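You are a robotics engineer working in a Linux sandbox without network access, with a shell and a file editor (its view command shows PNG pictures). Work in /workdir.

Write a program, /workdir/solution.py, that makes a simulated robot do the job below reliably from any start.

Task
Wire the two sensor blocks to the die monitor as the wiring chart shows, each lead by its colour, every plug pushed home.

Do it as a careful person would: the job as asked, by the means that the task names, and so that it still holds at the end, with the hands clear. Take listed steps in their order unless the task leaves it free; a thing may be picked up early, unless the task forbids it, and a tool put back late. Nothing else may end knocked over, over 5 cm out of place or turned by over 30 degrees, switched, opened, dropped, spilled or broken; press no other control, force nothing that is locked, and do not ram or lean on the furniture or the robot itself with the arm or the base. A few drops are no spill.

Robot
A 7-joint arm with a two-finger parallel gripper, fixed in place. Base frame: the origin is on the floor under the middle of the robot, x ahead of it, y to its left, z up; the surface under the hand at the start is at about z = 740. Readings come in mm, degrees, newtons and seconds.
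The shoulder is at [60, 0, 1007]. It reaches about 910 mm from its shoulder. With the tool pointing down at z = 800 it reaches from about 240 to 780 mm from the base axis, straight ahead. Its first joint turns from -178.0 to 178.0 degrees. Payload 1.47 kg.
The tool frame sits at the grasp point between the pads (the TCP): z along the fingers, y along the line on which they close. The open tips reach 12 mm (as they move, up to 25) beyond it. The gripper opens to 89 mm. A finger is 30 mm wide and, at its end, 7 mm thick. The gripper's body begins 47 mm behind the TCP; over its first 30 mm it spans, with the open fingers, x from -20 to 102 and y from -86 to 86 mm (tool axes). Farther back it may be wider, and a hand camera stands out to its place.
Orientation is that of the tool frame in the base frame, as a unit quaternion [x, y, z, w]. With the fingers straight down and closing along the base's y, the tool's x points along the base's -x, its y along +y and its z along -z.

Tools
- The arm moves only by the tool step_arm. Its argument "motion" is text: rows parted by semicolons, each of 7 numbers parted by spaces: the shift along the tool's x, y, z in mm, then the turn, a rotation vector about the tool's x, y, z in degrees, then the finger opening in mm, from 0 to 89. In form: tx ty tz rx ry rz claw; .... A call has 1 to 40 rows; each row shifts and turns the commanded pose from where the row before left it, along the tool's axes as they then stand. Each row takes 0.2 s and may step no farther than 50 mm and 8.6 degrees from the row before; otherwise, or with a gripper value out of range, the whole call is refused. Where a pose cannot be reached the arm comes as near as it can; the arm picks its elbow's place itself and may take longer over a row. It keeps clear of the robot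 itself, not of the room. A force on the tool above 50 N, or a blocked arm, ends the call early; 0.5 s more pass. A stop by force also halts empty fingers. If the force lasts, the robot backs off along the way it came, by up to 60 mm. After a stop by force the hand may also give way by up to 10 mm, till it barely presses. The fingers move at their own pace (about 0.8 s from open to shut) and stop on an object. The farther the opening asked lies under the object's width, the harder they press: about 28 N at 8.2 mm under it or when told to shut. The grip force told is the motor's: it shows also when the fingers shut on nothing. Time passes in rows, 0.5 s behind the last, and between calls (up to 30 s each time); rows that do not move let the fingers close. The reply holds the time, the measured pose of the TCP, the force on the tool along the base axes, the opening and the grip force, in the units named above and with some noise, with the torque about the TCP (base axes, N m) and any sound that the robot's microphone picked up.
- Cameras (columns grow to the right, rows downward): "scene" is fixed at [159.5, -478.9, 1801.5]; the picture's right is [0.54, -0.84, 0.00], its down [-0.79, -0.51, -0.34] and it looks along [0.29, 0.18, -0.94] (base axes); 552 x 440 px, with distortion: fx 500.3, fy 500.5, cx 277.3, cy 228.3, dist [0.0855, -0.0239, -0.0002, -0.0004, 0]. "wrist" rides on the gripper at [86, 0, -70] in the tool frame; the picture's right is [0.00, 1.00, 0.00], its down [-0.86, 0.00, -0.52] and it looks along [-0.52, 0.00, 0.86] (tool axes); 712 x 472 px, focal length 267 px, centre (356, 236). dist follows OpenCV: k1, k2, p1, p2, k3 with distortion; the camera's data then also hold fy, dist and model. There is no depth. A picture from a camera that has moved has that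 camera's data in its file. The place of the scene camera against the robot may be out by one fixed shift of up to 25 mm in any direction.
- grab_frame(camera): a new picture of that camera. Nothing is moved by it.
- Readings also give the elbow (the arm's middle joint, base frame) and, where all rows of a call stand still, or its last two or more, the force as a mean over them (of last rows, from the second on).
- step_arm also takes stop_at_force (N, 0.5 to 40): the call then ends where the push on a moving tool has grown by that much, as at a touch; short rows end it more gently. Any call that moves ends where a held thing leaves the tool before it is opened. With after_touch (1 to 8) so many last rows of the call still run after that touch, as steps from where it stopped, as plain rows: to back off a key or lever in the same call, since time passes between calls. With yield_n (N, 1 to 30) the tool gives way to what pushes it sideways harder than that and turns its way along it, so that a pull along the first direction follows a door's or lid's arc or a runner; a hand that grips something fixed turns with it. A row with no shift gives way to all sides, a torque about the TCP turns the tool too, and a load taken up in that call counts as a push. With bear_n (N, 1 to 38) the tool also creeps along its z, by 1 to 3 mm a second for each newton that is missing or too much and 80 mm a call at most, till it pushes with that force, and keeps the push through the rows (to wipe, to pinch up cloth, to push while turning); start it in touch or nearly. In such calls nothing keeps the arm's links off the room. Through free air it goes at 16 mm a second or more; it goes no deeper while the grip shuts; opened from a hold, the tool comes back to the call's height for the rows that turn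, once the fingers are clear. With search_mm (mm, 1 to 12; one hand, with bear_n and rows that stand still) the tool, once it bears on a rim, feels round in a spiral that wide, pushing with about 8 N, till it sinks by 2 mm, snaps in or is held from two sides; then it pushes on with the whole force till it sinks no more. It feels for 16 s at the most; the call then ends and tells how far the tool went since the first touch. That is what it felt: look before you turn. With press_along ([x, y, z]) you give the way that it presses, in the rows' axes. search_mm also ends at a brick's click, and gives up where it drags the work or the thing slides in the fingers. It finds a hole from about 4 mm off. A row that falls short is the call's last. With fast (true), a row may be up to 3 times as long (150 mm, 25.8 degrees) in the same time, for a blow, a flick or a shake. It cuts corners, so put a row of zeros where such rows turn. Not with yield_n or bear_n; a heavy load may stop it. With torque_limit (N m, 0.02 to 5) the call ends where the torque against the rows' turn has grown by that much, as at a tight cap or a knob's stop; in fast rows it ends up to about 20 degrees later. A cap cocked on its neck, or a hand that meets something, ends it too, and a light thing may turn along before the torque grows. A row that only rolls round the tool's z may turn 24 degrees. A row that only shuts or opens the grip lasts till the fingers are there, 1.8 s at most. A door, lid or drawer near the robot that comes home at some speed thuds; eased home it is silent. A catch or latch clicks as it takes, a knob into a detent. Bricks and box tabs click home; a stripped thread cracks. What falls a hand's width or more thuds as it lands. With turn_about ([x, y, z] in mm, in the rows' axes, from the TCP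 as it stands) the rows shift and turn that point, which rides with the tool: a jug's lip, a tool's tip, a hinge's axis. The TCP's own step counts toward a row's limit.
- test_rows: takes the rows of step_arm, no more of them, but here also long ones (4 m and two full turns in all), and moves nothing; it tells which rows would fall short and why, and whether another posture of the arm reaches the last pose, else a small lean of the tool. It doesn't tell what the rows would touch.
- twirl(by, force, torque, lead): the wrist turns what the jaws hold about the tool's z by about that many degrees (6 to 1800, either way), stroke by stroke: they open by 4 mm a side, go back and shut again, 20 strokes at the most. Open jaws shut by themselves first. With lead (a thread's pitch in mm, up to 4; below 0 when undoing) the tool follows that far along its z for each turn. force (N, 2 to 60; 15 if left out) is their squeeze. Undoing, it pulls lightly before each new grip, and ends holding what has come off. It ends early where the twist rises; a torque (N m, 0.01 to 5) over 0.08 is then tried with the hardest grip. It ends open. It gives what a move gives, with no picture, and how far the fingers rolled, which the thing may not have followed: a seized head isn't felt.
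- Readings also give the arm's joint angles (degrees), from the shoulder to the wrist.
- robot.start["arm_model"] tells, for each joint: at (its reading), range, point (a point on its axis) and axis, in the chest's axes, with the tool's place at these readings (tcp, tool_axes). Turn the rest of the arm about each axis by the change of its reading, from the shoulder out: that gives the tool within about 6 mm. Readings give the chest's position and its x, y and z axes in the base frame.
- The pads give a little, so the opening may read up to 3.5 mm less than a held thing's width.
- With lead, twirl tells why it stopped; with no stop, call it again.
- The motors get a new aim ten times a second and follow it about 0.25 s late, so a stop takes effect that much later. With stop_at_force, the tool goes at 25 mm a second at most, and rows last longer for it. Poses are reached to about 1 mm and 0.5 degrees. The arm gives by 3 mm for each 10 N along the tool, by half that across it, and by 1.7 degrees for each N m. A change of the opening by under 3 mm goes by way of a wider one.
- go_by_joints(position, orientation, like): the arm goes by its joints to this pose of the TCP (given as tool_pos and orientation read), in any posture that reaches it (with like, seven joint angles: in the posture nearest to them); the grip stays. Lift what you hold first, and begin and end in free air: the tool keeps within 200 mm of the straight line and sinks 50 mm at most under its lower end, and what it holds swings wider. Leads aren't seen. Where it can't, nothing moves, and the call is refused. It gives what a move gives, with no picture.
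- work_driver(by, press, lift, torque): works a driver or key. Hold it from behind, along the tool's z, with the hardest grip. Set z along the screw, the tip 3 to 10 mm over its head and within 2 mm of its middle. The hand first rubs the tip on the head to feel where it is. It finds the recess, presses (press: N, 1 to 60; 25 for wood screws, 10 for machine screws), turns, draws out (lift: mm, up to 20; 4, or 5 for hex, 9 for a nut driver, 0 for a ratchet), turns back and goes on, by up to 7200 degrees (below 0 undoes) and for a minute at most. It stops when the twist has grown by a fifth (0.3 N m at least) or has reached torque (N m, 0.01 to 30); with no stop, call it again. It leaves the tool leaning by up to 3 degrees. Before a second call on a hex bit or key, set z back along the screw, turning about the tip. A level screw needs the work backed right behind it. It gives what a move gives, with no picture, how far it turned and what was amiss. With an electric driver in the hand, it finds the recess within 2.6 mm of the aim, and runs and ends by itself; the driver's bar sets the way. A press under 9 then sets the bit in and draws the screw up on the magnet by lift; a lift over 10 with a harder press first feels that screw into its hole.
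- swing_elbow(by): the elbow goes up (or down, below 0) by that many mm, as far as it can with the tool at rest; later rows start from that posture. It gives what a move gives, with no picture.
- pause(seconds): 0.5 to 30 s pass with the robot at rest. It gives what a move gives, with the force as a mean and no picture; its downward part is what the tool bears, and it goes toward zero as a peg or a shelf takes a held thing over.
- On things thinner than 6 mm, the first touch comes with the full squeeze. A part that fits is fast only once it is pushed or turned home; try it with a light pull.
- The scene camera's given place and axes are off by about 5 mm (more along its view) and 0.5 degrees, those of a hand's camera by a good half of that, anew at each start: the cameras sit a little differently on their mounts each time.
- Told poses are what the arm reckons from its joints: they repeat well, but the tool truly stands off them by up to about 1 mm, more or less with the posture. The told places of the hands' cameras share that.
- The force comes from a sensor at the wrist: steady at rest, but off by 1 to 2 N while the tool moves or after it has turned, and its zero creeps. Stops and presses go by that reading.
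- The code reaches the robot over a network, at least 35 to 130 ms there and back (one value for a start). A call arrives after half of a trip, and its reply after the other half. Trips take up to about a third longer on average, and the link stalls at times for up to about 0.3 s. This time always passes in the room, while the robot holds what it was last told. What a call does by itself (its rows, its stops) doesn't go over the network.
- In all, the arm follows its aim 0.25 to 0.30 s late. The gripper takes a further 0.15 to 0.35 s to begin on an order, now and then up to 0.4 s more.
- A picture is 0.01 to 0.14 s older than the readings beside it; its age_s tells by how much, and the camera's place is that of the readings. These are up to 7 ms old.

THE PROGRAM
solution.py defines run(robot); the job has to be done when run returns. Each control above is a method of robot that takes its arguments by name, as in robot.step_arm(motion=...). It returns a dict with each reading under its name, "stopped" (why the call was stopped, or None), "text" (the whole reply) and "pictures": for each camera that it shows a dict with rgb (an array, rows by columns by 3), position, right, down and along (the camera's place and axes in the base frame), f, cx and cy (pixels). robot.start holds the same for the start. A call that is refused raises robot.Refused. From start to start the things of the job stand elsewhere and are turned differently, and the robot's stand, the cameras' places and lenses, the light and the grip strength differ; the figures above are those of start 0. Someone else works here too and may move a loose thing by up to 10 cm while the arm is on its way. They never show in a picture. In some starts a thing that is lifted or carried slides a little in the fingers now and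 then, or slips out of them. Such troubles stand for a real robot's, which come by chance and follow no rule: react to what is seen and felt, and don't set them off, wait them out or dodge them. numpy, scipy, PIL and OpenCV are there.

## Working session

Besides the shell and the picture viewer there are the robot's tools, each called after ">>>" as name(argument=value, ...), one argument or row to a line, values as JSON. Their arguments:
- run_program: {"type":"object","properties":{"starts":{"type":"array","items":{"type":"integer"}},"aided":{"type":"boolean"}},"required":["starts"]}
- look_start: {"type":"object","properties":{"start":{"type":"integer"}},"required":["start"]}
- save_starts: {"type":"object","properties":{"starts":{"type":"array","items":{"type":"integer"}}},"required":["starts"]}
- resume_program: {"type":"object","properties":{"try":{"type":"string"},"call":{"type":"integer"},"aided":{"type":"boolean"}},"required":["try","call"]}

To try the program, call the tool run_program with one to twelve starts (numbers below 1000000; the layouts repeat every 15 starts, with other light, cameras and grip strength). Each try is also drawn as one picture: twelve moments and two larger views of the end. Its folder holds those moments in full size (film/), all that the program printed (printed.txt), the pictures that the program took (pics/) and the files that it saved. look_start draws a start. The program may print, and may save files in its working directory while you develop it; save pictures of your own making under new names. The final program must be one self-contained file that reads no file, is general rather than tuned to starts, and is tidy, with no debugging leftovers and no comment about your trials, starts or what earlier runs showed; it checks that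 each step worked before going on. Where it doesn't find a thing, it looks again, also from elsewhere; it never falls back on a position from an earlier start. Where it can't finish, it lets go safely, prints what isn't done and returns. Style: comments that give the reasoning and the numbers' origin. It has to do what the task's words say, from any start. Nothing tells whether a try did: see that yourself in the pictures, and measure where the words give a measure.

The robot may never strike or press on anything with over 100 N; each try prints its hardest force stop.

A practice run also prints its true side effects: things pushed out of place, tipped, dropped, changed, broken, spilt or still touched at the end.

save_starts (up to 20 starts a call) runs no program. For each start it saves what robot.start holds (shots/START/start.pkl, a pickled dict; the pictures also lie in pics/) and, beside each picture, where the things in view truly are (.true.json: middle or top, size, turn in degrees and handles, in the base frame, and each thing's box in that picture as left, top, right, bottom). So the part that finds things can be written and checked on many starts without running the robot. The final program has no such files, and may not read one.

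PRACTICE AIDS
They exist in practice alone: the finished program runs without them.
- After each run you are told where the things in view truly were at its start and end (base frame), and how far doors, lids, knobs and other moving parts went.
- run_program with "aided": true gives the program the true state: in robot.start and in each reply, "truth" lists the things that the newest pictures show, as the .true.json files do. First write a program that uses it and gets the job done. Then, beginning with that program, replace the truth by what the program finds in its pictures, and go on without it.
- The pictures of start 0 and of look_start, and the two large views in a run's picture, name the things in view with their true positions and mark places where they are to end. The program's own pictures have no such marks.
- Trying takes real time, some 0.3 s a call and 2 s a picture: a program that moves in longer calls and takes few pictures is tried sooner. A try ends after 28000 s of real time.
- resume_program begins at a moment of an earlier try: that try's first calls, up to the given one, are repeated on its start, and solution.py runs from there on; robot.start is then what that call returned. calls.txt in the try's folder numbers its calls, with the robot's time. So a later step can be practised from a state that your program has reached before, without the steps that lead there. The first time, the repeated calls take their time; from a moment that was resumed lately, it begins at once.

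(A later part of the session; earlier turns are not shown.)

```bash
cd /workdir && cat src/70_job.py
```

```text
# ================================================================ the job
class Job:
    def __init__(self, robot):
        self.robot, self.arm = robot, Arm(robot)
        self.wiring, self.grey = None, None
        self.seated = set()
        self.setbacks = dict.fromkeys(SOCKET_Y, 0)
        self.failed = []            # where the fingers did not get hold of a plug

    # ------------------------------------------------------------ looking
    def find_boxes(self):
        """A first fix on the row of boxes.  The scene camera only tells which way to look."""
        arm = self.arm
        _, x, y, _ = spot_row(View(self.robot.start["pictures"]["scene"], Frame()))
        guess = np.degrees(np.arctan2(y - arm.shoulder[1], x - arm.shoulder[0]))
        for azimuth in (guess, 0, 50, -50, 100, -100):
            arm.frame = Frame((*arm.shoulder[:2], TABLE_Z), azimuth)
            arm.swing_to([400, 0, 270, 0, 45, 0])
            picture = arm.look().picture
            _, x, y, heading = spot_row(View(picture, Frame()))
            frame, _, (rings,) = fit_row([picture], Frame((x, y, TABLE_Z), heading), arm.mount, 10, 0.01)
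            if rings >= 6:
                arm.frame = frame
                return picture
        raise Trouble("the monitor and the sensor blocks were not found")

    def survey(self):
        """Read the chart, and calibrate on views of the sockets from several headings."""
        arm = self.arm
        pictures = [self.find_boxes()]
        for pose in ([-60, 0, 230, 0, 75, 0], [-30, 100, 240, 10, 70, 0], [-30, -100, 240, -10, 70, 0],
                     [-20, 0, 200, 0, 80, 0], [-120, 0, 230, 0, 75, 0]):
            arm.swing_to(pose)
            pictures.append(arm.look().picture)
            wiring = read_chart(pictures[-1]["rgb"])
            if wiring:
                break
        else:
            raise Trouble("the wiring chart could not be read")
        for side in (1, -1):
            arm.swing_to([-130, 150 * side, 180, -60 * side, 0, 0])
            for pose in ([-110, 150 * side, 125, -65 * side, 0, 0], [-75, 120 * side, 120, -120 * side, 0, 0]):
                arm.go(pose, rest=1)
                pictures.append(arm.look().picture)
            arm.shift([-30, 0, 60])
        for slack, freedom in ((10, 0.3), (4, 1.0)):
            arm.frame, arm.mount, rings = fit_row(pictures, arm.frame, arm.mount, slack, freedom)
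        note("frame", arm.frame.origin, arm.frame.heading, arm.mount, rings)
        if min(sum(rings[:-4]), sum(rings[-4:-2]), sum(rings[-2:])) < 4:
            raise Trouble("too few sockets were seen to calibrate the camera")
        self.wiring = wiring

    def scan(self):
        view = self.arm.look()
        if self.grey is None:
            self.grey = table_grey(view)
        return Scan(view, self.grey, [box_corners(box, 1.0) for box in BOXES]
                    + [seated_corners(name) for name in self.seated])

    def inspect(self, side):
        """{socket: gap or None} for the six sockets on one side, from close above."""
        arm = self.arm
        gaps = dict.fromkeys(name for name, y in SOCKET_Y.items() if y * side > 0)
        for x, y in ((-112, 135), (-130, 90)):
            arm.swing_to([x, y * side, 170, 0, 12, 0])
            arm.go([x, y * side, 110, 0, 12, 0], rest=1)
            scan = Scan(arm.look(), self.grey)
            arm.shift([0, 0, 60])
            for name in gaps:
                if gaps[name] is None:
                    gaps[name] = scan.gap(name, self.wiring[name])
            if all(gaps[name] is not None for name in self.seated & set(gaps)):
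                break
        note("gaps", list(gaps.items()))
        return gaps

    # ------------------------------------------------------------ choosing
    def mate(self, name):
        return next(other for other in SOCKET_Y if other != name and self.wiring[other] == self.wiring[name])

    def belongs(self, plug, name):
        """Whether this loose plug is the one for this socket.  Of a lead's two ends, the
        one that lies and points outward goes to the sensor block."""
        if plug.colour != self.wiring[name]:
            return False
        side = np.sign(SOCKET_Y[self.mate(name) if name.isdigit() else name])
        outward = side * (plug.point + 100 * direction(plug.heading))[1] > 200
        return self.mate(name) in self.seated or outward != name.isdigit()

    def plan(self, scan, plug, plugs):
        return plan_grasp(self.arm, scan, plug, without(plugs, plug), self.seated, self.failed)

    def choose(self, scan, plugs, names):
        """The (socket, plug, grasp) to do next, or None.  A seated plug overhangs the table,
        so what lies near the fronts goes first.  Otherwise the order is such that a cable
        does not cross the plugs still to come: the monitor's sockets from the outside in,
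        those of a block from the inside out."""
        options = []
        for name, plug in itertools.product(names, plugs):
            grasp = self.belongs(plug, name) and self.plan(scan, plug, plugs)
            note("option", name, plug.point[:2], plug.heading, plug.score, grasp and (grasp.cost, grasp.pose[4:])) if self.belongs(plug, name) else 0
            if not grasp:
                continue
            if not name.isdigit():
                rank = abs(SOCKET_Y[name]) / 20 + grasp.cost
            elif plug.point[0] > -95:
                rank = -plug.point[0] / 20 + grasp.cost / 10 - 10
            else:
                rank = grasp.cost - abs(SOCKET_Y[name]) / 40
            rank += 6 * sum(covers(name, other) for other in without(plugs, plug) if other.score > 0.6)
            rank += 2 * self.setbacks[name] + 20 * max(0.75 - plug.score, 0)
            options.append((rank, name, plug, grasp))
        return min(options, key=lambda option: option[0])[1:] if options else None

    # ------------------------------------------------------------ handling
    def hover(self, grasp):
        """Bring the hand to 90 mm above a grasp, where the camera has the place in full view."""
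        arm = self.arm
        above = backed_off(grasp.pose, 90)
        arm.swing_to(above + [*(-30 * direction(arm.bearing(above))[:2]), 55, 0, 0, 0])
        arm.claw = grasp.opening
        arm.go(above, rest=1)

    def take(self, grasp, widths):
        """Come down by feel and shut the fingers on something of a width in this range."""
        arm = self.arm
        arm.claw = grasp.opening
        arm.go(backed_off(grasp.pose, 75), backed_off(grasp.pose, 50))
        if not arm.move(backed_off(grasp.pose, 8), step=5, stop_at_force=5):
            arm.move(grasp.pose, step=2, stop_at_force=4)
        short = np.linalg.norm(arm.position - grasp.pose[:3])
        width = arm.grip(0) if short < 7 else arm.claw
        if short < 7 and 0 <= width - widths[1] < 3.5:      # a cable as well: let it lie, grip higher
            arm.grip(grasp.opening)
            arm.move(backed_off(arm.pose, 3), step=2)
            width = arm.grip(0)
        note("width", width, "short", short, arm.reply["gripper_force"])
        if not widths[0] < width < widths[1]:
            self.failed.append(grasp.pose[:3])
            raise Trouble(f"no grip: the fingers stood {short:.0f} mm short and {width:.0f} mm apart")

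    def let_go(self):
        """Open no wider than the gaps between the plugs allow, and rise clear."""
        arm = self.arm
        arm.grip(24)
        up = backed_off(arm.pose, np.clip(125 - arm.position[2], 0, 70))
        arm.move(up, step=20)
        arm.claw = WIDE_OPEN
        arm.move([min(up[0], -60), up[1], max(up[2], 170), *up[3:]])

    def lift(self):
        """Raise the held plug over the seated ones, and draw it away from the boxes."""
        lifted = backed_off(self.arm.pose, 62)
        self.arm.go(lifted, [min(lifted[0], -70), *lifted[1:]], step=30)

    def set_down(self, place, hold):
        """Lay the held plug on the table at `place`."""
        arm = self.arm
        heading = arm.heading + wrap(place.heading - arm.heading)
        tilt = np.clip(hold[3], 0, 30)
        goal = np.array([*(place.point - attitude(heading, tilt) @ hold[:3]), heading, tilt, 0])
        arm.move(goal + [0, 0, 62, 0, 0, 0], goal + [0, 0, 35, 0, 0, 0], step=30)
        arm.move(goal, step=4, stop_at_force=4)
        note("set down", place.point, arm.pose - goal, arm.reply["opening"])

    def push(self):
        """Push the plug in, and listen for the snap.  It snaps at about 14 N; the way asked
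        for allows for the arm's give, some 0.5 mm a newton."""
        arm = self.arm
        start = arm.pose
        arm.shift([36, 0, 0], step=2, stop_at_force=20)
        note("pushed", arm.pose - start, arm.frame.axes.T @ arm.reply["force"], arm.reply.get("heard"), arm.reply["opening"])
        if "snap" in (arm.reply.get("heard") or ""):
            return True
        arm.move(start, step=4)
        self.confirm_held()
        return False

    def confirm_held(self):
        if self.arm.reply["opening"] < PLUG_WIDTHS[0]:
            raise Trouble("the plug slipped out of the fingers")

    def feel_for_hole(self, name, tip, tilt):
        """Let the nose feel its way into the hole; returns where the tip then proves to be."""
        arm = self.arm
        arm.go(lined_up(name, tip, tilt, -8), step=4)
        arm.move(lined_up(name, tip, tilt, 16), step=2, stop_at_force=5)
        arm.send([[0] * 6] * 3, bear_n=6, search_mm=7, press_along=arm.axes[0].tolist())
        found = arm.reply["stopped"]
        error = arm.position - lined_up(name, tip, tilt, 7)[:3]      # 6 N take the nose 7 mm in
        note("felt", error, found)
        arm.shift([-16, 0, 0], step=4)
        if not found:
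            raise Trouble("the plug did not find the hole")
        return tip - attitude(0, tilt).T @ error

    def insert(self, name, tip, tilt):
        """Push the lined-up plug home.  The hole takes it from 2 mm off, but it jams if it
        is 5 degrees off level; so if it does not snap, feel for the hole and vary the tilt."""
        if self.push():
            return
        tip = self.feel_for_hole(name, tip, tilt)
        for lean in (0, 5, -5, 10, -10):
            if fits_socket(name, tip, tilt + lean):
                self.arm.go(lined_up(name, tip, tilt + lean, -6), step=4, turn=4)
                if self.push():
                    return
        raise Trouble("the plug did not snap in")

    def bring(self, name, hold):
        """Carry the plug to its socket, see how it sits in the fingers by now, and plug it in."""
        arm = self.arm
        ready = lined_up(name, in_tool(hold, [TIP, 0, 0])[0], hold[3], -35)   # nearer, the box hides the nose
        arm.go(ready + [0, 0, 30, 0, 0, 0], ready, step=25, rest=1)
        self.confirm_held()
        seen = measure_hold(arm.look(), arm.position, arm.axes, self.wiring[name], hold)
        note("held", arm.reply["opening"], hold, seen, seen is not None and in_tool(seen, [TIP, 0, 0])[0] - in_tool(hold, [TIP, 0, 0])[0])
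        if seen is None:
            raise Trouble("the plug is not seen straight in the fingers")
        tip, tilt = in_tool(seen, [TIP, 0, 0])[0], seen[3]
        if np.abs(tip - in_tool(hold, [TIP, 0, 0])[0]).max() < 3:
            tip, tilt = in_tool(hold, [TIP, 0, 0])[0] + [0, seen[1], 0], hold[3]
        if not fits_socket(name, tip, tilt):
            raise Trouble("the plug has slid too far in the fingers")
        arm.go(lined_up(name, tip, tilt, -30), step=10)
        arm.move(lined_up(name, tip, tilt, -6), step=5, stop_at_force=10)
        self.insert(name, tip, tilt)

    def connect(self, name, plug, grasp, overview):
        """Take one plug from the table and put it into its socket."""
        arm = self.arm
        self.hover(grasp)
        scan = self.scan()
        close = scan.refine(plug.colour, np.array([*plug.point[:2], plug.heading]))
        if close.score < 0.3:
            raise Trouble("the plug is no longer where it was seen")
        plug = close if close.score > 0.6 else plug
        plugs = scan.plugs()
        grasp = self.plan(scan, plug, plugs)
        note("close", close, grasp)
        if not grasp:
            raise Trouble("there is no room for the fingers")
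        self.take(grasp, PLUG_WIDTHS)
        centre, axis = (plug.point - arm.position) @ arm.axes, direction(plug.heading) @ arm.axes
        hold = np.array([centre[0], 0, centre[2], np.degrees(np.arctan2(axis[2], axis[0]))])
        note("hold", hold, arm.look() and 0)
        try:
            self.lift()
            # With its axis within 1.5 mm of the fingers' ends, the plug gives way when pushed.
            if hold[2] > FINGER_TIP - 1.5 or not fits_socket(name, in_tool(hold, [TIP, 0, 0])[0], hold[3]):
                raise Trouble("the plug needs a better grip")
            self.bring(name, hold)
            self.seated.add(name)
        except Trouble:
            if arm.reply["opening"] > CABLE_WIDTHS[0]:
                self.withdraw()
                self.set_down(plan_set_down(arm, overview, plug, without(plugs, plug), self.seated), hold)
            raise

    def withdraw(self):
        """Back out from in front of a socket, then up to the carrying height."""
        back = self.arm.pose
        back[0] = min(back[0], -75)
        self.arm.move(back, [*back[:2], max(back[2], 90), *back[3:]], step=10)

    def push_home(self, name, gap):
        """Grip a plug that stands out of its socket, and push it the rest of the way."""
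        tip = np.array([TIP, 0, FINGER_TIP - 5.5])
        grasp = Grasp(0, lined_up(name, tip, 0, TIP - COLLAR - gap), 24)
        self.hover(grasp)
        self.take(grasp, PLUG_WIDTHS)
        try:
            self.insert(name, tip, 0)
            self.seated.add(name)
        except Trouble:
            self.withdraw()
            place = Plug(self.wiring[name], np.array([-130, SOCKET_Y[name], PLUG_R]), 0, 1)
            self.set_down(place, tip.tolist() + [0] - np.array([TIP, 0, 0, 0]))
            raise

    def tug(self, name, scan, plugs):
        """Draw a plug that is hidden, hemmed in or out of reach into the open by its cable."""
        arm = self.arm
        stretches = scan.cable(self.wiring[name])
        if not stretches:
            raise Trouble("neither the plug nor its cable was seen")
        mine = [plug.point for plug in plugs if self.belongs(plug, name)]
        other = next((plug.point for plug in plugs if self.belongs(plug, self.mate(name)) and not self.belongs(plug, name)),
                     socket_point(self.mate(name)))
        end = mine[0] if mine else max((s.point for s in stretches), key=lambda p: np.linalg.norm(p - other))
        options = []
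        for stretch in stretches:
            distance = np.linalg.norm(stretch.point - end)
            if distance > (45 if mine else 0):
                stretch = stretch._replace(heading=wrap(2 * (stretch.heading - arm.bearing(stretch.point))) / 2
                                           + arm.bearing(stretch.point))
                grasp = self.plan(scan, stretch, plugs)
                if grasp:
                    options.append((grasp.cost + distance / 40, stretch, grasp))
        if not options:
            raise Trouble("neither the plug nor its cable can be reached")
        _, stretch, grasp = min(options, key=lambda option: option[0])
        middle = np.array([-160, (SOCKET_Y[name] + SOCKET_Y[self.mate(name)]) / 2, CABLE_R])
        way = unit(unit(middle - stretch.point) + unit(stretch.point - end) * [1, 1, 0])
        goal = stretch.point + 80 * way
        goal[0] = np.clip(goal[0], -200, -100)
        note("tug", name, end, stretch.point, goal, grasp)
        self.hover(grasp)
        self.take(grasp, CABLE_WIDTHS)
        # It takes 9 N to pull the lead's other plug out of its socket.
        raised = backed_off(arm.pose, 12)
        arm.move(raised, raised + [*(goal - stretch.point), 0, 0, 0], step=5, stop_at_force=4)
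        note("tugged", arm.position, arm.reply["stopped"], arm.reply["opening"])

    # ------------------------------------------------------------ the whole
    def attempt(self, name, action, *arguments):
        """Do one action for a socket; whatever comes of it, end with the hand empty and clear."""
        try:
            action(name, *arguments)
        except (Trouble, self.robot.Refused) as trouble:
            print(f"Socket {name}: {trouble}.")
            note("TROUBLE", name, trouble)
        self.setbacks[name] += name not in self.seated
        self.let_go()

    def work(self, names):
        """Look for the plugs of these sockets, from several places if need be, and deal with one."""
        y = 0 if names[0].isdigit() else 200 * np.sign(SOCKET_Y[names[0]])
        side = np.sign(SOCKET_Y[names[0]])
        views = []
        for pose in ([-205, y, 280, 0, 25, 0], [-230, 330 * side, 260, 0, 20, 0], [-230, 120 * side, 220, 0, 20, 0]):
            self.arm.swing_to(pose)
            scan = self.scan()
            plugs = scan.plugs()
            choice = self.choose(scan, plugs, names)
            if choice:
                note("== plug", choice[0], choice[1].colour)
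                return self.attempt(choice[0], self.connect, *choice[1:], scan)
        return self.attempt(names[0], self.tug, scan, plugs)

    def wire_up(self):
        """The monitor's plugs go first: that draws the leads' far ends in towards the blocks.
        A socket that has had three setbacks waits for the others; after nine it is given up."""
        def turn(name):
            return self.setbacks[name] // 3, 0 if name.isdigit() else 1 if SOCKET_Y[name] > 0 else 2

        while True:
            left = [name for name in SOCKET_Y if name not in self.seated and self.setbacks[name] < 9]
            if not left:
                return
            self.work([name for name in left if turn(name) == min(map(turn, left))])

    def run(self):
        for _ in range(3):
            try:
                self.survey()
                break
            except Trouble as trouble:
                print(f"Survey: {trouble}.")
        else:
            return
        for _ in range(4):
            self.wire_up()
            # Plugs that are home measure within 1 mm of it.
            gaps = {**self.inspect(-1), **self.inspect(1)}
            self.seated = {name for name, gap in gaps.items() if gap is not None and gap < 2.0}
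            if len(self.seated) == len(SOCKET_Y):
                break
            for name, gap in gaps.items():
                if gap is not None and name not in self.seated:
                    self.attempt(name, self.push_home, gap)


def run(robot):
    job = Job(robot)
    try:
        job.run()
    except (Trouble, robot.Refused) as trouble:
        print(f"Stopped: {trouble}.")
    missing = [name for name in SOCKET_Y if name not in job.seated]
    print("Not done: no plug is home in socket " + ", ".join(missing) if missing
          else "All twelve plugs are home, as the chart shows.")
```

```bash
cd /workdir && cat src/60_grasp.py src/55_held.py dev_log.py
```

```text
# ================================================================ planning a grasp
Grasp = namedtuple("Grasp", "cost pose opening")


def hand_points(opening):
    """Points on the fingers and on the underside of the gripper's body, in the tool frame."""
    heights = np.r_[0:72:4.0, 17, 43, 50, 57]
    outer = opening / 2 + np.interp(heights, *np.transpose(FINGER_SHAPE))
    points = [(x, side * y, FINGER_TIP - h)
              for h, out in zip(heights, outer) for y in (opening / 2, (opening / 2 + out) / 2, out)
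              for x in (-FINGER_HALF, 0, FINGER_HALF) for side in (-1, 1)]
    # The task's figures: the body begins 47 mm behind the TCP and spans x from -20 to
    # 102, and y to 42 mm beyond the pads.
    points += [(x, y, -47) for x in np.linspace(-20, 102, 8)
               for y in np.linspace(-1, 1, 7) * (opening / 2 + 42)]
    return np.array(points, float)


def rod_distance(points, start, end):
    along = np.clip((points - start) @ (end - start) / np.sum((end - start) ** 2), 0, 1)
    return np.linalg.norm(points - start - along[..., None] * (end - start), axis=-1)


def box_distance(points):
    corners = [box_corners(box) for box in BOXES]
    gaps = [np.maximum(c.min(0) - points, points - c.max(0)) for c in corners]
    return np.min([np.linalg.norm(np.maximum(g, 0), axis=-1) + np.minimum(g.max(-1), 0) for g in gaps], 0)


def clearance(points, seated):
    """The least distance of these points from the boxes and from the plugs in their
    sockets, each with the stiff first 10 mm of its cable."""
    rods = [rod_distance(points, socket_point(name), socket_point(name) + [BOOT_END - COLLAR - 10, 0, 0]) - 8
            for name in seated]
    return np.min([box_distance(points), *rods])


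def clutter(scan, plug, others, along=0.0):
    """How much of other leads lies where the fingers would come down around this plug."""
    forward, left = direction(plug.heading), direction(plug.heading + 90)
    spots = patch(along + np.arange(-16, 17, 2.0), np.arange(1, 21, 2.0))
    points = plug.point + spots[:, :1] * forward + spots[:, 1:2] * left
    beside = np.abs(spots[:, 1]) > 10
    points[:, 2] = np.where(beside, 2 * CABLE_R, 2 * PLUG_R)
    share = sum(scan.read(colour, points) * (beside if colour in (plug.colour, "white") else 1)
                for colour in COLOURS)
    # Fingers can shut above a cable, but not above another plug: that counts more.
    points[:, 2] = PLUG_R
    for other in others:
        ends = other.point + np.outer((BOOT_END + 6, TIP - 5), direction(other.heading))
        share += 3 * (rod_distance(points, *ends) < PLUG_R)
    return share.mean()


def plan_grasp(arm, scan, plug, others, seated, failed):
    """The best way to take a plug (or cable) that lies on the table, or None.  Straight
    down on its middle is best; the hand leans sideways to clear a box, forward to reach
    farther, and moves along the plug to miss other leads and grasps that `failed`."""
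    on_the_way_up = plug.point + np.outer((BOOT_END, 0, 20, TIP), direction(plug.heading)) + [0, 0, 32]
    if clearance(on_the_way_up, seated) < 2:
        return None
    bearing = arm.bearing(plug.point)
    heading = bearing + np.clip(wrap(plug.heading - bearing), -165, 165)     # joint 7 ends at 175
    mess = {along: clutter(scan, plug, others, along) for along in (0, -5, 4, -10, 12, 20, -18)}
    options = []
    for along, tilt, roll, opening in itertools.product(mess, (0, 10, 20, 30), range(-28, 29, 4), (24, 20)):
        # Off the body, or leaning much, the grip only serves to move the plug to a better place.
        firm = -10 <= along <= 4 and abs(roll) + tilt / 2 <= 12
        cost = (30 * mess[along] + abs(along) / 10 + tilt / 10 + (roll / 10) ** 2 + (24 - opening) / 6
                + (0 if firm else 2))
        options.append((cost, along + 0.25 * tilt, tilt, roll, opening))
    hands = {opening: hand_points(opening) for opening in (24, 20)}
    best = None
    for cost, along, tilt, roll, opening in sorted(options):
        if best and cost > best.cost:
            break
        axes = attitude(heading, tilt, roll)
        hand = hands[opening] @ axes.T
        # Down along the tool until the lowest corner of a finger is just over the table;
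        # leaning costs depth, so the tips then go right down to it, as they do for a cable.
        aim = plug.point + along * direction(plug.heading)
        floor = max(aim[2] - 5.5 - abs(roll) / 6, 0.0)
        tcp = aim + axes[:, 2] * (floor - aim[2] - hand[:, 2].min()) / axes[2, 2]
        pose = np.array([*tcp, heading, tilt, roll])
        if not arm.reaches(pose):
            continue
        room = clearance(tcp + hand, seated)
        cost += max(5.0 - room, 0) / 2 + sum(4 * max(1 - np.linalg.norm(tcp - p) / 15, 0) for p in failed)
        if room > 0.5 and (not best or cost < best.cost):
            best = Grasp(cost, pose, opening)
    return best


def plan_set_down(arm, scan, plug, others, seated):
    """A clear place near by, from where this plug could be taken straight from above."""
    options = []
    for shift in itertools.product(np.arange(-80, 81, 10.0), np.arange(-80, 81, 10.0), [0.0]):
        moved = plug._replace(point=plug.point + shift)
        x, y, _ = moved.point
        cost = (30 * clutter(scan, moved, others, 10) + abs(np.linalg.norm(shift) - 45) / 20
                + max(abs(y) - abs(plug.point[1]), 0) / 15       # outward would stretch the lead
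                + max(x + 70, -210 - x, 0) / 3                   # between the boxes and the table's edge
                + 5 * any(covers(name, moved) for name in seated)
                + 5 * (not arm.reaches(np.array([x, y, 27, plug.heading, 0, 0]), 30)))
        options.append((cost, moved))
    return min(options, key=lambda option: option[0])[1]


def covers(name, plug):
    """Whether a plug in this socket would be in the way of taking that loose plug."""
    line = plug.point + np.outer((BOOT_END, 0, TIP), direction(plug.heading))
    return bool(((line[:, 0] > -90) & (np.abs(line[:, 1] - SOCKET_Y[name]) < 24)).any())


def backed_off(pose, distance):
    """The pose drawn back along the tool's own axis."""
    return pose - [*(distance * attitude(*pose[3:])[:, 2]), 0, 0, 0]


def lined_up(name, tip, tilt, depth):
    """The pose that puts `tip` (tool frame) on a socket's axis, `depth` behind its front."""
    return np.array([*(socket_point(name) + [depth, 0, 0] - attitude(0, tilt) @ tip), 0, tilt, 0])


def fits_socket(name, tip, tilt):
    """Whether the hand stays off the box with the plug pushed home."""
    pose = lined_up(name, tip, tilt, TIP - COLLAR)
    return clearance(pose[:3] + hand_points(2 * PLUG_R) @ attitude(0, tilt).T, ()) > 2.5


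# ================================================================ the plug in the fingers
# A hold is (x, y, z, pitch): the middle of the plug's body in the tool frame, and how
# far its nose dips along the fingers.
def in_tool(hold, places):
    """Tool coordinates of places (forward, sideways, up) on a held plug."""
    x, y, z, pitch = np.moveaxis(np.asarray(hold, float)[..., None], -2, 0)
    cos, sin = np.cos(np.radians(pitch)), np.sin(np.radians(pitch))
    u, v, w = np.reshape(places, (-1, 3)).T
    return np.stack([x + cos * u + sin * w, y + v, z + sin * u - cos * w], -1)


def tip_of(hold):
    return in_tool(hold, [TIP, 0, 0])[..., 0, :]


# Edges of a held plug as the camera sees it: (places, outward direction, spread in pixels).
HELD_EDGES = ((patch(np.linspace(31, 35, 5), (NOSE_R - 0.1,)), (0, 1, 0), 0.35),        # nose's sides
              (patch((TIP,), (0.3, 1.0), 2.2) * [1, 1, -1], (1, 0, 0), 0.35),           # its flat end
              (patch((BODY + 0.1,), (0.7, 2.2, 4.0), PLUG_R), (1, 0, 0), 0.35),         # body's front
              (patch((1.5 - BODY,), (4.6, 5.2, 5.8), PLUG_R - 0.3), (-1, 0, 0), 1.0),   # its shoulders
              (patch((COLLAR,), (4.6, 5.1, 5.6), PLUG_R - 0.8) * [1, 1, -1], (1, 0, 0), 0.8),  # collar's far rim
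              (patch((COLLAR,), (3.2, 4.2, 5.2), PLUG_R - 0.2), (1, 0, 0), 0.8))        # and near rim


def measure_hold(view, tcp, axes, colour, guess):
    """How the plug sits in the fingers, or None if it is not seen there.  The outline of
    its nose gives the line of sight to the tip, the body's front edge the distance, the
    shoulders and the collar's face the pitch.  The guess counts while the picture agrees."""
    places = np.concatenate([edge[0] for edge in HELD_EDGES])
    part = np.concatenate([[k] * len(edge[0]) for k, edge in enumerate(HELD_EDGES)])
    outward = np.array([edge[1] for edge in HELD_EDGES], float)[part]
    outward[:, 1] *= np.sign(places[:, 1])
    spread = np.array([edge[2] for edge in HELD_EDGES])[part]

    def pixels(hold, points):
        return view.project(tcp + in_tool(hold, points) @ axes.T)

    rgb = cv2.GaussianBlur(view.rgb.astype(np.float32), (0, 0), 0.8)
    col, row = pixels(guess, [TIP, 0, 0])[0].astype(int)
    near = rgb[max(row - 40, 0):row + 10, col - 50:col + 50].reshape(-1, 3)
    ratio = rgb / np.maximum(np.median(near, 0), 1.0)             # the table around the nose is grey
    bright = body = ratio.mean(2)
    if colour != "white":
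        tint = (ratio - bright[..., None]) / (ratio.max(2, keepdims=True) + 0.15)
        col, row = pixels(guess, [0, 0, PLUG_R])[0].astype(int)
        body = 1.5 * tint @ unit(tint[row - 8:row + 8, col - 8:col + 8].mean((0, 1)))
    # For each edge an image that falls across it; grey on grey may go either way.
    images = np.stack([-bright, -bright, body, body, bright, bright])
    either_way = part >= (3 if colour == "white" else 4)
    normals = pixels(guess, places + 0.1 * outward) - pixels(guess, places)
    normals /= np.linalg.norm(normals, axis=1, keepdims=True)

    def contrast(px, span):
        """The fall from inside to outside of each edge, were it at these pixels."""
        inside, outside = (ndimage.map_coordinates(images, np.broadcast_arrays(part, *at.T[::-1].swapaxes(1, 2)), order=1)
                           for at in (px - span * normals, px + span * normals))
        return np.where(either_way, np.abs(inside - outside), inside - outside)

    # First a coarse search, as the plug may have slid or turned between the pads.
    slides = np.array(list(itertools.product(np.arange(-15, 15, 0.6), np.arange(-2.4, 2.5, 0.8),
                                             np.arange(-12, 10, 1.5), range(-24, 37, 4))))
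    holds = guess + slides
    scores = np.clip(contrast(pixels(holds, places), 1.5), -0.25, 0.25).mean(1)
    hold = holds[np.argmax(scores - np.abs(slides) @ PEN)]
    steps = np.arange(-2.5, 2.51, 0.25)
    for _ in range(2):
        px = pixels(hold, places)
        fall = contrast(px + steps[:, None, None] * normals, 0.75)
        weight = np.clip(fall - 0.6 * fall.max(0), 0, None) + 1e-9
        found = px + (steps @ weight / weight.sum(0))[:, None] * normals
        trust = ramp(fall.max(0), 0.02, 0.1)

        def misses(hold):
            return ((pixels(hold, places) - found) * normals).sum(1)

        def residuals(hold):
            return np.r_[misses(hold) * trust / spread, (hold - guess) / PRIOR]

        hold = optimize.least_squares(residuals, hold, loss="cauchy").x
    DEBUG[:] = misses(hold), trust, part
    seen = (trust > 0.5) & (np.abs(misses(hold)) < 1.0)
    return hold if seen[part < 2].mean() > 0.7 else None


PRIOR = np.array([2.5, 1.5, 1.2, 3.0]); DEBUG = []; PEN = np.array([5, 5, 10, 6]) * 1e-4


# ---------------------------------------------------------------- DEV ONLY
import pickle as _pk, time as _time
_LOG=[]; _NOTES=[]
def _fmt(a):
    if isinstance(a,np.ndarray): return '['+' '.join(_fmt(x) for x in a)+']'
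    if isinstance(a,(tuple,list)): return '('+' '.join(_fmt(x) for x in a)+')'
    if isinstance(a,(float,np.floating)): return f'{a:.2f}' if abs(a)<10 else f'{a:.1f}'
    return str(a)
def note(*a):
    _NOTES.append(f'{len(_LOG):3d} '+' '.join(_fmt(x) for x in a))
class _Spy:
    def __init__(s,r): s._r=r; s.start=r.start; s.Refused=r.Refused
    def __getattr__(s,n):
        f=getattr(s._r,n)
        def g(**k):
            try: r=f(**k)
            except s.Refused as e:
                _LOG.append((n,k,{'refused':str(e)})); note('REFUSED',n,e); raise
            _LOG.append((n,k,{a:b for a,b in r.items() if a!='pictures'}))
            extra={a:b for a,b in r.items() if a not in ('stopped','text','time','tool_pos','orientation','force','moment','opening','gripper_force','joint angles','elbow','chest position','chest axes','pictures','truth') and 'mean' not in a and 'joints allow' not in a and 'stops so far' not in a and 'stopped in' not in a and a!='heard'}
            if n=='go_by_joints': note('joints',r['joint angles'])
            if extra and n!='grab_frame': note('extra',extra)
            return r
        return g
_Job=Job; _J=[]
class Job(_Job):
    def __init__(s,r): _Job.__init__(s,r); _J.append(s)
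_run=run
def run(robot):
    import traceback
    try: _run(_Spy(robot))
    except Exception: print(traceback.format_exc()[-900:])
    finally:
        a=_J[0].arm
        open('notes.txt','w').write('\n'.join(_NOTES)+'\n')
        _pk.dump(dict(log=_LOG,frame=(a.frame.origin,a.frame.heading),mount=a.mount,grey=_J[0].grey),open('log.pkl','wb'))
```

```bash
cd /workdir && cat src/50_plugs.py
```

```text
# ================================================================ finding the plugs
Plug = namedtuple("Plug", "colour point heading score")     # point: the middle of its body


def patch(along, across, radius=0.0):
    """Sample places (forward, sideways, up) on both sides of a plug's axis, on the
    upper side of a part with this radius."""
    return np.array([(u, side * v, np.sqrt(max(radius ** 2 - v ** 2, 0)))
                     for u in along for v in across for side in (-1, 1)])


# What a plug looks like from above: (layer, weight, places); "own" is the lead's colour.
PLUG_LOOK = (("own", 0.7, patch(np.linspace(-14, 14, 8), (2, 6.3), PLUG_R)),    # body
             ("own", 0.1, patch((-19, -23), (1.5,), 4)),                        # boot
             ("own", -0.7, patch(np.linspace(-20, 20, 7), (9, 12))),            # table beside it
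             ("own", -0.3, patch((-21, -25), (7,))),                            # ... and the boot
             ("own", -0.4, patch((29, 33, 38), (1, 6))),                        # nothing ahead
             ("hued", -0.2, patch((17, 21), (2, 5), PLUG_R)),                   # metal collar
             ("dark", 0.2, patch((29, 32, 35), (1.5,), NOSE_R)))                # black nose


def without(plugs, plug):
    """The plugs other than this one."""
    return [other for other in plugs
            if other.colour != plug.colour or np.linalg.norm(other.point - plug.point) > 20]


def box_corners(box, grow=0.0):
    low, high, depth = box
    return np.array(list(itertools.product((-grow, depth + grow), (low - grow, high + grow),
                                           (0.0, BOX_TOP + grow))))


def seated_corners(name):
    """The corners of the space that a plug takes up in front of its socket."""
    return socket_point(name) + list(itertools.product((BOOT_END - COLLAR, 0), (-8, 8), (-7, 7)))


def table_grey(view):
    """The colour of the bare table in front of the boxes."""
    grid = level_grid(np.arange(-220.0, -30.0, 4.0), np.arange(-450.0, 450.0, 4.0), 0)
    return np.maximum(np.median(view.sample(grid)[view.shows(grid)], 0), 1.0)


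class Scan:
    """One picture of the hand camera, sorted into the colours of the leads.  What lies
    within the outline of each set of corners in `ignore` is left out."""

    def __init__(self, view, grey, ignore=()):
        self.view = view
        ratio = cv2.GaussianBlur(view.rgb.astype(np.float32), (0, 0), 0.6) / grey
        free = np.ones(ratio.shape[:2], np.float32)
        free[int(view.picture["cy"] + 0.7 * view.picture["f"]):] = 0     # the gripper's white body
        for corners in ignore:
            cv2.fillConvexPoly(free, cv2.convexHull(np.round(view.project(corners)).astype(np.int32)), 0)
        layers = colour_layers(ratio)
        layers["hued"] = sum(layers.values())
        # White plastic is about twice as bright as the table around it, the nose half as
        # bright.  That has to be judged locally, since the hand shades what is near it.
        bright = ratio.mean(2)
        table = free * (bright > 0.45) * (bright < 1.4) * (layers["hued"] < 0.1)
        local = (cv2.blur(bright * table, (71, 71)) + 0.02) / (cv2.blur(table, (71, 71)) + 0.02)
        layers["white"] = ramp(ratio.min(2) / local, 1.25, 1.55) * (1 - layers["hued"])
        layers["dark"] = ramp(-ratio.max(2) / local, -0.85, -0.55)
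        layers["bright"] = bright / local
        self.layers = {name: layer * free for name, layer in layers.items()}

    def read(self, layer, points):
        px = self.view.project(points)
        return ndimage.map_coordinates(self.layers[layer], [px[..., 1], px[..., 0]], order=1)

    def likeness(self, colour, places, height=PLUG_R):
        """How well a level plug of this colour fits at each (x, y, heading): 1 at best."""
        cos, sin = np.cos(np.radians(places[:, 2:])), np.sin(np.radians(places[:, 2:]))
        total = 0.0
        for layer, weight, spots in PLUG_LOOK:
            u, v, w = spots.T
            points = np.stack(np.broadcast_arrays(places[:, :1] + cos * u - sin * v,
                                                  places[:, 1:2] + sin * u + cos * v, height + w), -1)
            total = total + weight * self.read(colour if layer == "own" else layer, points).mean(1)
        return total

    def refine(self, colour, place):
        for step in (1.6, 0.8, 0.4):
            places = place + (np.indices((7, 7, 7)).reshape(3, -1).T - 3) * [step, step, 2 * step]
            scores = self.likeness(colour, places)
            place = np.average(places, 0, np.exp((scores - scores.max()) / 0.01))
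        return Plug(colour, np.array([*place[:2], PLUG_R]), wrap(place[2]), scores.max())

    def plugs(self):
        """The plugs that lie on the table, best first."""
        grid = level_grid(np.arange(-330.0, 126.0, 2.0), np.arange(-600.0, 600.0, 2.0), PLUG_R)
        found = []
        for colour in COLOURS:
            thick = cv2.blur(self.view.sample(grid, self.layers[colour]), (6, 6))   # cables are thinner
            spots = grid[::2, ::2][thick[::2, ::2] > 0.6][:, :2]
            places = np.array([(*spot, heading) for spot in spots[::1 + len(spots) // 1500]
                               for heading in range(0, 360, 15)]).reshape(-1, 3)
            scores = self.likeness(colour, places)
            for _ in range(4):
                if not (scores > 0.3).any():
                    break
                found.append(self.refine(colour, places[scores.argmax()]))
                scores[np.linalg.norm(places[:, :2] - found[-1].point[:2], axis=1) < 30] = 0
        # A whole plug scores about 0.9, a half-covered one 0.5, a bend of a cable less.
        return sorted((plug for plug in found if plug.score > 0.45), key=lambda plug: -plug.score)

    def cable(self, colour):
        """Straight stretches of a lead's cable, each in the form of a Plug."""
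        grid = level_grid(np.arange(-280.0, 120.0, 2.0), np.arange(-600.0, 600.0, 2.0), CABLE_R)
        spots = grid[self.view.sample(grid, self.layers[colour]) > 0.6]
        spots = spots[::1 + len(spots) // 1500]
        headings = np.arange(0, 180, 6.0)
        scores = np.zeros((len(headings), len(spots)))
        for score, heading in zip(scores, headings):
            for across, weight in ((0.5, 1), (6, -1)):
                offsets = patch(np.linspace(-15, 15, 7), (across,)) @ attitude(heading).T
                score += weight * self.read(colour, spots[:, None] + offsets).mean(1)
        found = []
        for k in np.argsort(-scores.max(0)):
            if scores[:, k].max() > 0.6 and all(np.linalg.norm(spots[k] - p.point) > 15 for p in found):
                found.append(Plug(colour, spots[k], headings[scores[:, k].argmax()], scores[:, k].max()))
        return found

    def gap(self, name, colour):
        """How far a plug of this colour stands out from being home in this socket, or
        None if there is no such plug.  It is judged by where its body meets its collar."""
        gaps = np.arange(-4.0, 14.0, 0.25)
        centres = socket_point(name) - np.outer(COLLAR + gaps, [1, 0, 0])

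        def cover(layer, along):
            return self.read(layer, centres[:, None] + patch(along, (1, 2.5, 4), PLUG_R)).mean(1)

        # The collar may shine enough to pass for white, but the body is brighter still.
        layer = "bright" if colour == "white" else colour
        body = cover(colour, np.linspace(-14, 14, 8))
        score = cover(layer, (BODY - 1.2, BODY - 0.4)) - cover(layer, (BODY + 0.4, BODY + 1.2)) + body
        if body[score.argmax()] < 0.6:
            return None
        return np.average(gaps, weights=np.exp((score - score.max()) / 0.05))
```

```bash
cd /workdir && cat src/30_row.py src/40_chart.py
```

```text
# ================================================================ finding the boxes
def row_template(cell, heading):
    """The boxes' tops from above, as brightness and blueness, with their outline."""
    r = np.arange(-int(300 / cell), int(300 / cell) + 1) * cell
    points = level_grid(r, r, 0) @ attitude(heading)
    x, y = points[..., 0], np.abs(points[..., 1])
    block = (y > 148) & (y < 272)
    look = np.zeros(x.shape + (2,), np.float32)
    look[block & (x > 0) & (x < 58)] = (0.0, 1.2)                                  # blue case
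    look[(x > 6) & (x < 53) & ((y < 120) | ((y > 155) & (y < 265)))] = (0.7, -0.2)  # labels
    look[(x > 59) & (x < 82) & (y < 75)] = (0.3, -0.3)                              # display
    look[(x < -1) & (block | (y < 126))] = (-0.6, 0.0)                              # black fronts
    return look, (y < 290) & (x > -10) & (x < np.where(y < 135, 92, 62))


def match_row(view, centre, half, cell, headings):
    """The best normalised correlation of the template with the view laid flat at the
    height of the boxes' tops: (score, x, y, heading)."""
    r = np.arange(-half - 300, half + 300 + cell, cell)
    grid = level_grid(centre[0] + r, centre[1] + r, BOX_TOP)
    log = np.log(view.sample(grid, cv2.GaussianBlur(view.rgb, (0, 0), 0.7)) + 12)
    seen = view.shows(grid)
    if not seen.any():
        return 0.0, *centre, 0.0
    flat = np.dstack([log.mean(2), 1.5 * (log[..., 2] - log[..., 0])])
    flat = np.where(seen[..., None], flat - np.median(flat[seen], 0), 0).astype(np.float32)
    best = (0.0, *centre, 0.0)
    for heading in headings:
        look, outline = row_template(cell, heading)
        look = (look - look[outline].mean(0)) * outline[..., None]
        mask, count = outline.astype(np.float32), outline.sum()
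        power, first, second = (cv2.matchTemplate(np.ascontiguousarray(layer), mask, cv2.TM_CCORR)
                                for layer in ((flat ** 2).sum(2), flat[..., 0], flat[..., 1]))
        spread = power - (first ** 2 + second ** 2) / count + 0.02 * count
        score = cv2.matchTemplate(flat, look, cv2.TM_CCORR) / np.sqrt(spread * (look ** 2).sum())
        i, j = np.unravel_index(score.argmax(), score.shape)
        middle = len(look) // 2
        best = max(best, (float(score[i, j]), *grid[i + middle, j + middle, :2], heading))
    return best


def spot_row(view):
    """The row of boxes anywhere within the arm's reach: (score, x, y, heading)."""
    _, x, y, heading = match_row(view, (0.0, 0.0), 850, 7.0, np.arange(0.0, 360.0, 3.0))
    return match_row(view, (x, y), 20, 2.0, heading + np.arange(-3, 3.1, 0.5))


def ring_pixel(view, name, slack):
    """Where the picture shows the middle of a socket's ring, or None.  The front is
    laid flat around the expected place, then a circle is fitted to the ring's rim."""
    centre, cell = socket_point(name), 0.25
    ray = centre - view.origin
    if not view.shows(centre, 12) or ray[0] < 0.25 * np.linalg.norm(ray):
        return None
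    r = np.arange(-14 - slack, 14 + slack + cell, cell)
    patch = view.sample(centre + np.stack(np.broadcast_arrays(0.0, r[None, :], r[:, None]), -1))
    patch = ndimage.gaussian_filter(patch.mean(2), 1.5)
    half = int(14 / cell)
    radius = np.hypot(*np.mgrid[-half:half + 1, -half:half + 1]) * cell
    ring = ndimage.gaussian_filter(((radius > HOLE_R) & (radius < RING_R)).astype(np.float32), 3)
    _, score, _, corner = cv2.minMaxLoc(cv2.matchTemplate(patch, ring, cv2.TM_CCOEFF_NORMED))
    if score < 0.7:
        return None
    col, row = np.add(corner, half)
    angles = np.radians(np.arange(145, 396, 7))     # the socket's name touches the ring's top
    radii = RING_R + np.arange(-2, 2.01, 0.1)
    spokes = ndimage.map_coordinates(patch, [row + np.outer(np.sin(angles), radii) / cell,
                                             col + np.outer(np.cos(angles), radii) / cell], order=1)
    drop = np.clip(-np.diff(spokes), 0, None) ** 2
    rim = drop @ (radii[1:] + radii[:-1]) / 2 / (drop.sum(1) + 1e-9)
    design = np.c_[np.cos(angles), np.sin(angles), np.ones(len(angles))]
    fit = np.linalg.lstsq(design, rim, rcond=None)[0]
    if np.std(design @ fit - rim) > 0.35 or abs(fit[2] - RING_R) > 1.0:
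        return None
    return view.project(centre + [0.0, r[col] + fit[0], r[row] + fit[1]])


def fit_row(pictures, frame, mount, slack, freedom=1.0):
    """Fit the work frame and the camera's mount to the rings in the pictures.  Returns
    both, and for each picture the number of rings that agree within 1.5 mm.  Only views
    from several headings can tell the mount's error; else give it little `freedom`."""
    sightings = []
    for picture in pictures:
        view = View(picture, frame, mount)
        found = {name: ring_pixel(view, name, slack) for name in SOCKET_Y}
        names = [name for name in found if found[name] is not None]
        sightings.append((picture, np.reshape([socket_point(name) for name in names], (-1, 3)),
                          np.reshape([found[name] for name in names], (-1, 2))))

    def misses(x):
        for picture, points, pixels in sightings:
            view = View(picture, Frame(x[:3], x[3]), x[4:])
            scale = np.linalg.norm(points - view.origin, axis=1)[:, None] / picture["f"]
            yield (view.project(points) - pixels) * scale

    def residuals(x):
        # The task gives the mount's error as some 3 mm and 0.3 degrees; rings are good to 0.3 mm.
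        priors = np.r_[x[4:7] / 10, x[7:] / 1.0] / freedom
        return np.r_[np.concatenate(list(misses(x))).ravel(), priors, (x[2] - TABLE_Z) / 5]

    x = optimize.least_squares(residuals, np.r_[frame.origin, frame.heading, mount],
                               loss="soft_l1", f_scale=0.4).x
    return Frame(x[:3], x[3]), x[4:], [int((np.linalg.norm(m, axis=1) < 1.5).sum()) for m in misses(x)]


# ================================================================ colours and the chart
def ramp(value, low, high):
    return np.clip((value - low) / (high - low), 0.0, 1.0)


def colour_layers(ratio):
    """How much each pixel has of each lead's hue, from 0 to 1.  `ratio` is the picture
    divided by a grey thing in it, which takes out the camera's cast and brightness."""
    hue, saturation, value = cv2.split(cv2.cvtColor(ratio.astype(np.float32), cv2.COLOR_RGB2HSV))
    chroma = saturation * value
    # Blur spreads a strong colour; its true edge is where it has fallen to about half.
    inside = ramp(chroma / (cv2.dilate(chroma, np.ones((5, 5))) + 1e-6), 0.3, 0.6)
    strength = inside * ramp(saturation, 0.25, 0.45) * ramp(chroma, 0.12, 0.25)
    return {colour: strength * ((hue - low) % 360 < high - low) for colour, (low, high) in HUES.items()}


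def read_chart(rgb):
    """{socket: colour} from a picture of the chart, or None.  The chart draws the
    sockets as twelve black dots in a row, in the boxes' order, and each lead as a
    line that leaves its two dots downward."""
    rgb = cv2.GaussianBlur(rgb, (0, 0), 0.8)
    value = rgb.max(2)
    paper = cv2.morphologyEx(value, cv2.MORPH_CLOSE, np.ones((27, 27), np.uint8))
    depth = ndimage.distance_transform_edt((value < 0.55 * paper) & (paper > 0.6 * np.percentile(value, 97)))
    cores, count = ndimage.label((depth > 2.5) & (depth > ndimage.maximum_filter(depth, 11) - 1))
    if not 12 <= count <= 250:
        return None
    index = np.arange(1, count + 1)
    dots = np.array(ndimage.center_of_mass(depth, cores, index))[:, ::-1]
    radii = np.array(ndimage.maximum(depth, cores, index))
    for a, b in itertools.permutations(dots, 2):
        if b[0] - a[0] < 100:
            continue
        along = (b - a) / np.linalg.norm(b - a)
        down = np.array([-along[1], along[0]])
        place = (dots - a) @ along
        row = np.flatnonzero((np.abs((dots - a) @ down) < 2.5) & (place > -1) & (place < (b - a) @ along + 1))
        if len(row) != 12:
            continue
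        row = row[np.argsort(place[row])]
        # The sheet's white is read between the boxes, in the gaps after C and after 6.
        gaps = np.round((dots[row[[2, 8]]] + dots[row[[3, 9]]]) / 2).astype(int)
        layers = colour_layers(rgb / np.maximum(cv2.blur(rgb, (3, 3))[gaps[:, 1], gaps[:, 0]].mean(0), 1))
        u, v = np.meshgrid(np.linspace(-1, 1, 13), np.linspace(1.2, 2.0, 6))
        wiring = {}
        for name, k in zip(SOCKET_Y, row):
            stub = dots[k] + radii[k] * (u[..., None] * along + v[..., None] * down)
            share = {colour: ndimage.map_coordinates(layer, stub.T[::-1], order=1).mean()
                     for colour, layer in layers.items()}
            colour = max(share, key=share.get)
            wiring[name] = colour if share[colour] > 0.1 else "white"
        # Each lead has to run from the monitor to a block.
        if all(sorted(wiring[name] for name in ends) == sorted(COLOURS) for ends in ("123456", "ABCDEF")):
            return wiring
    return None
```

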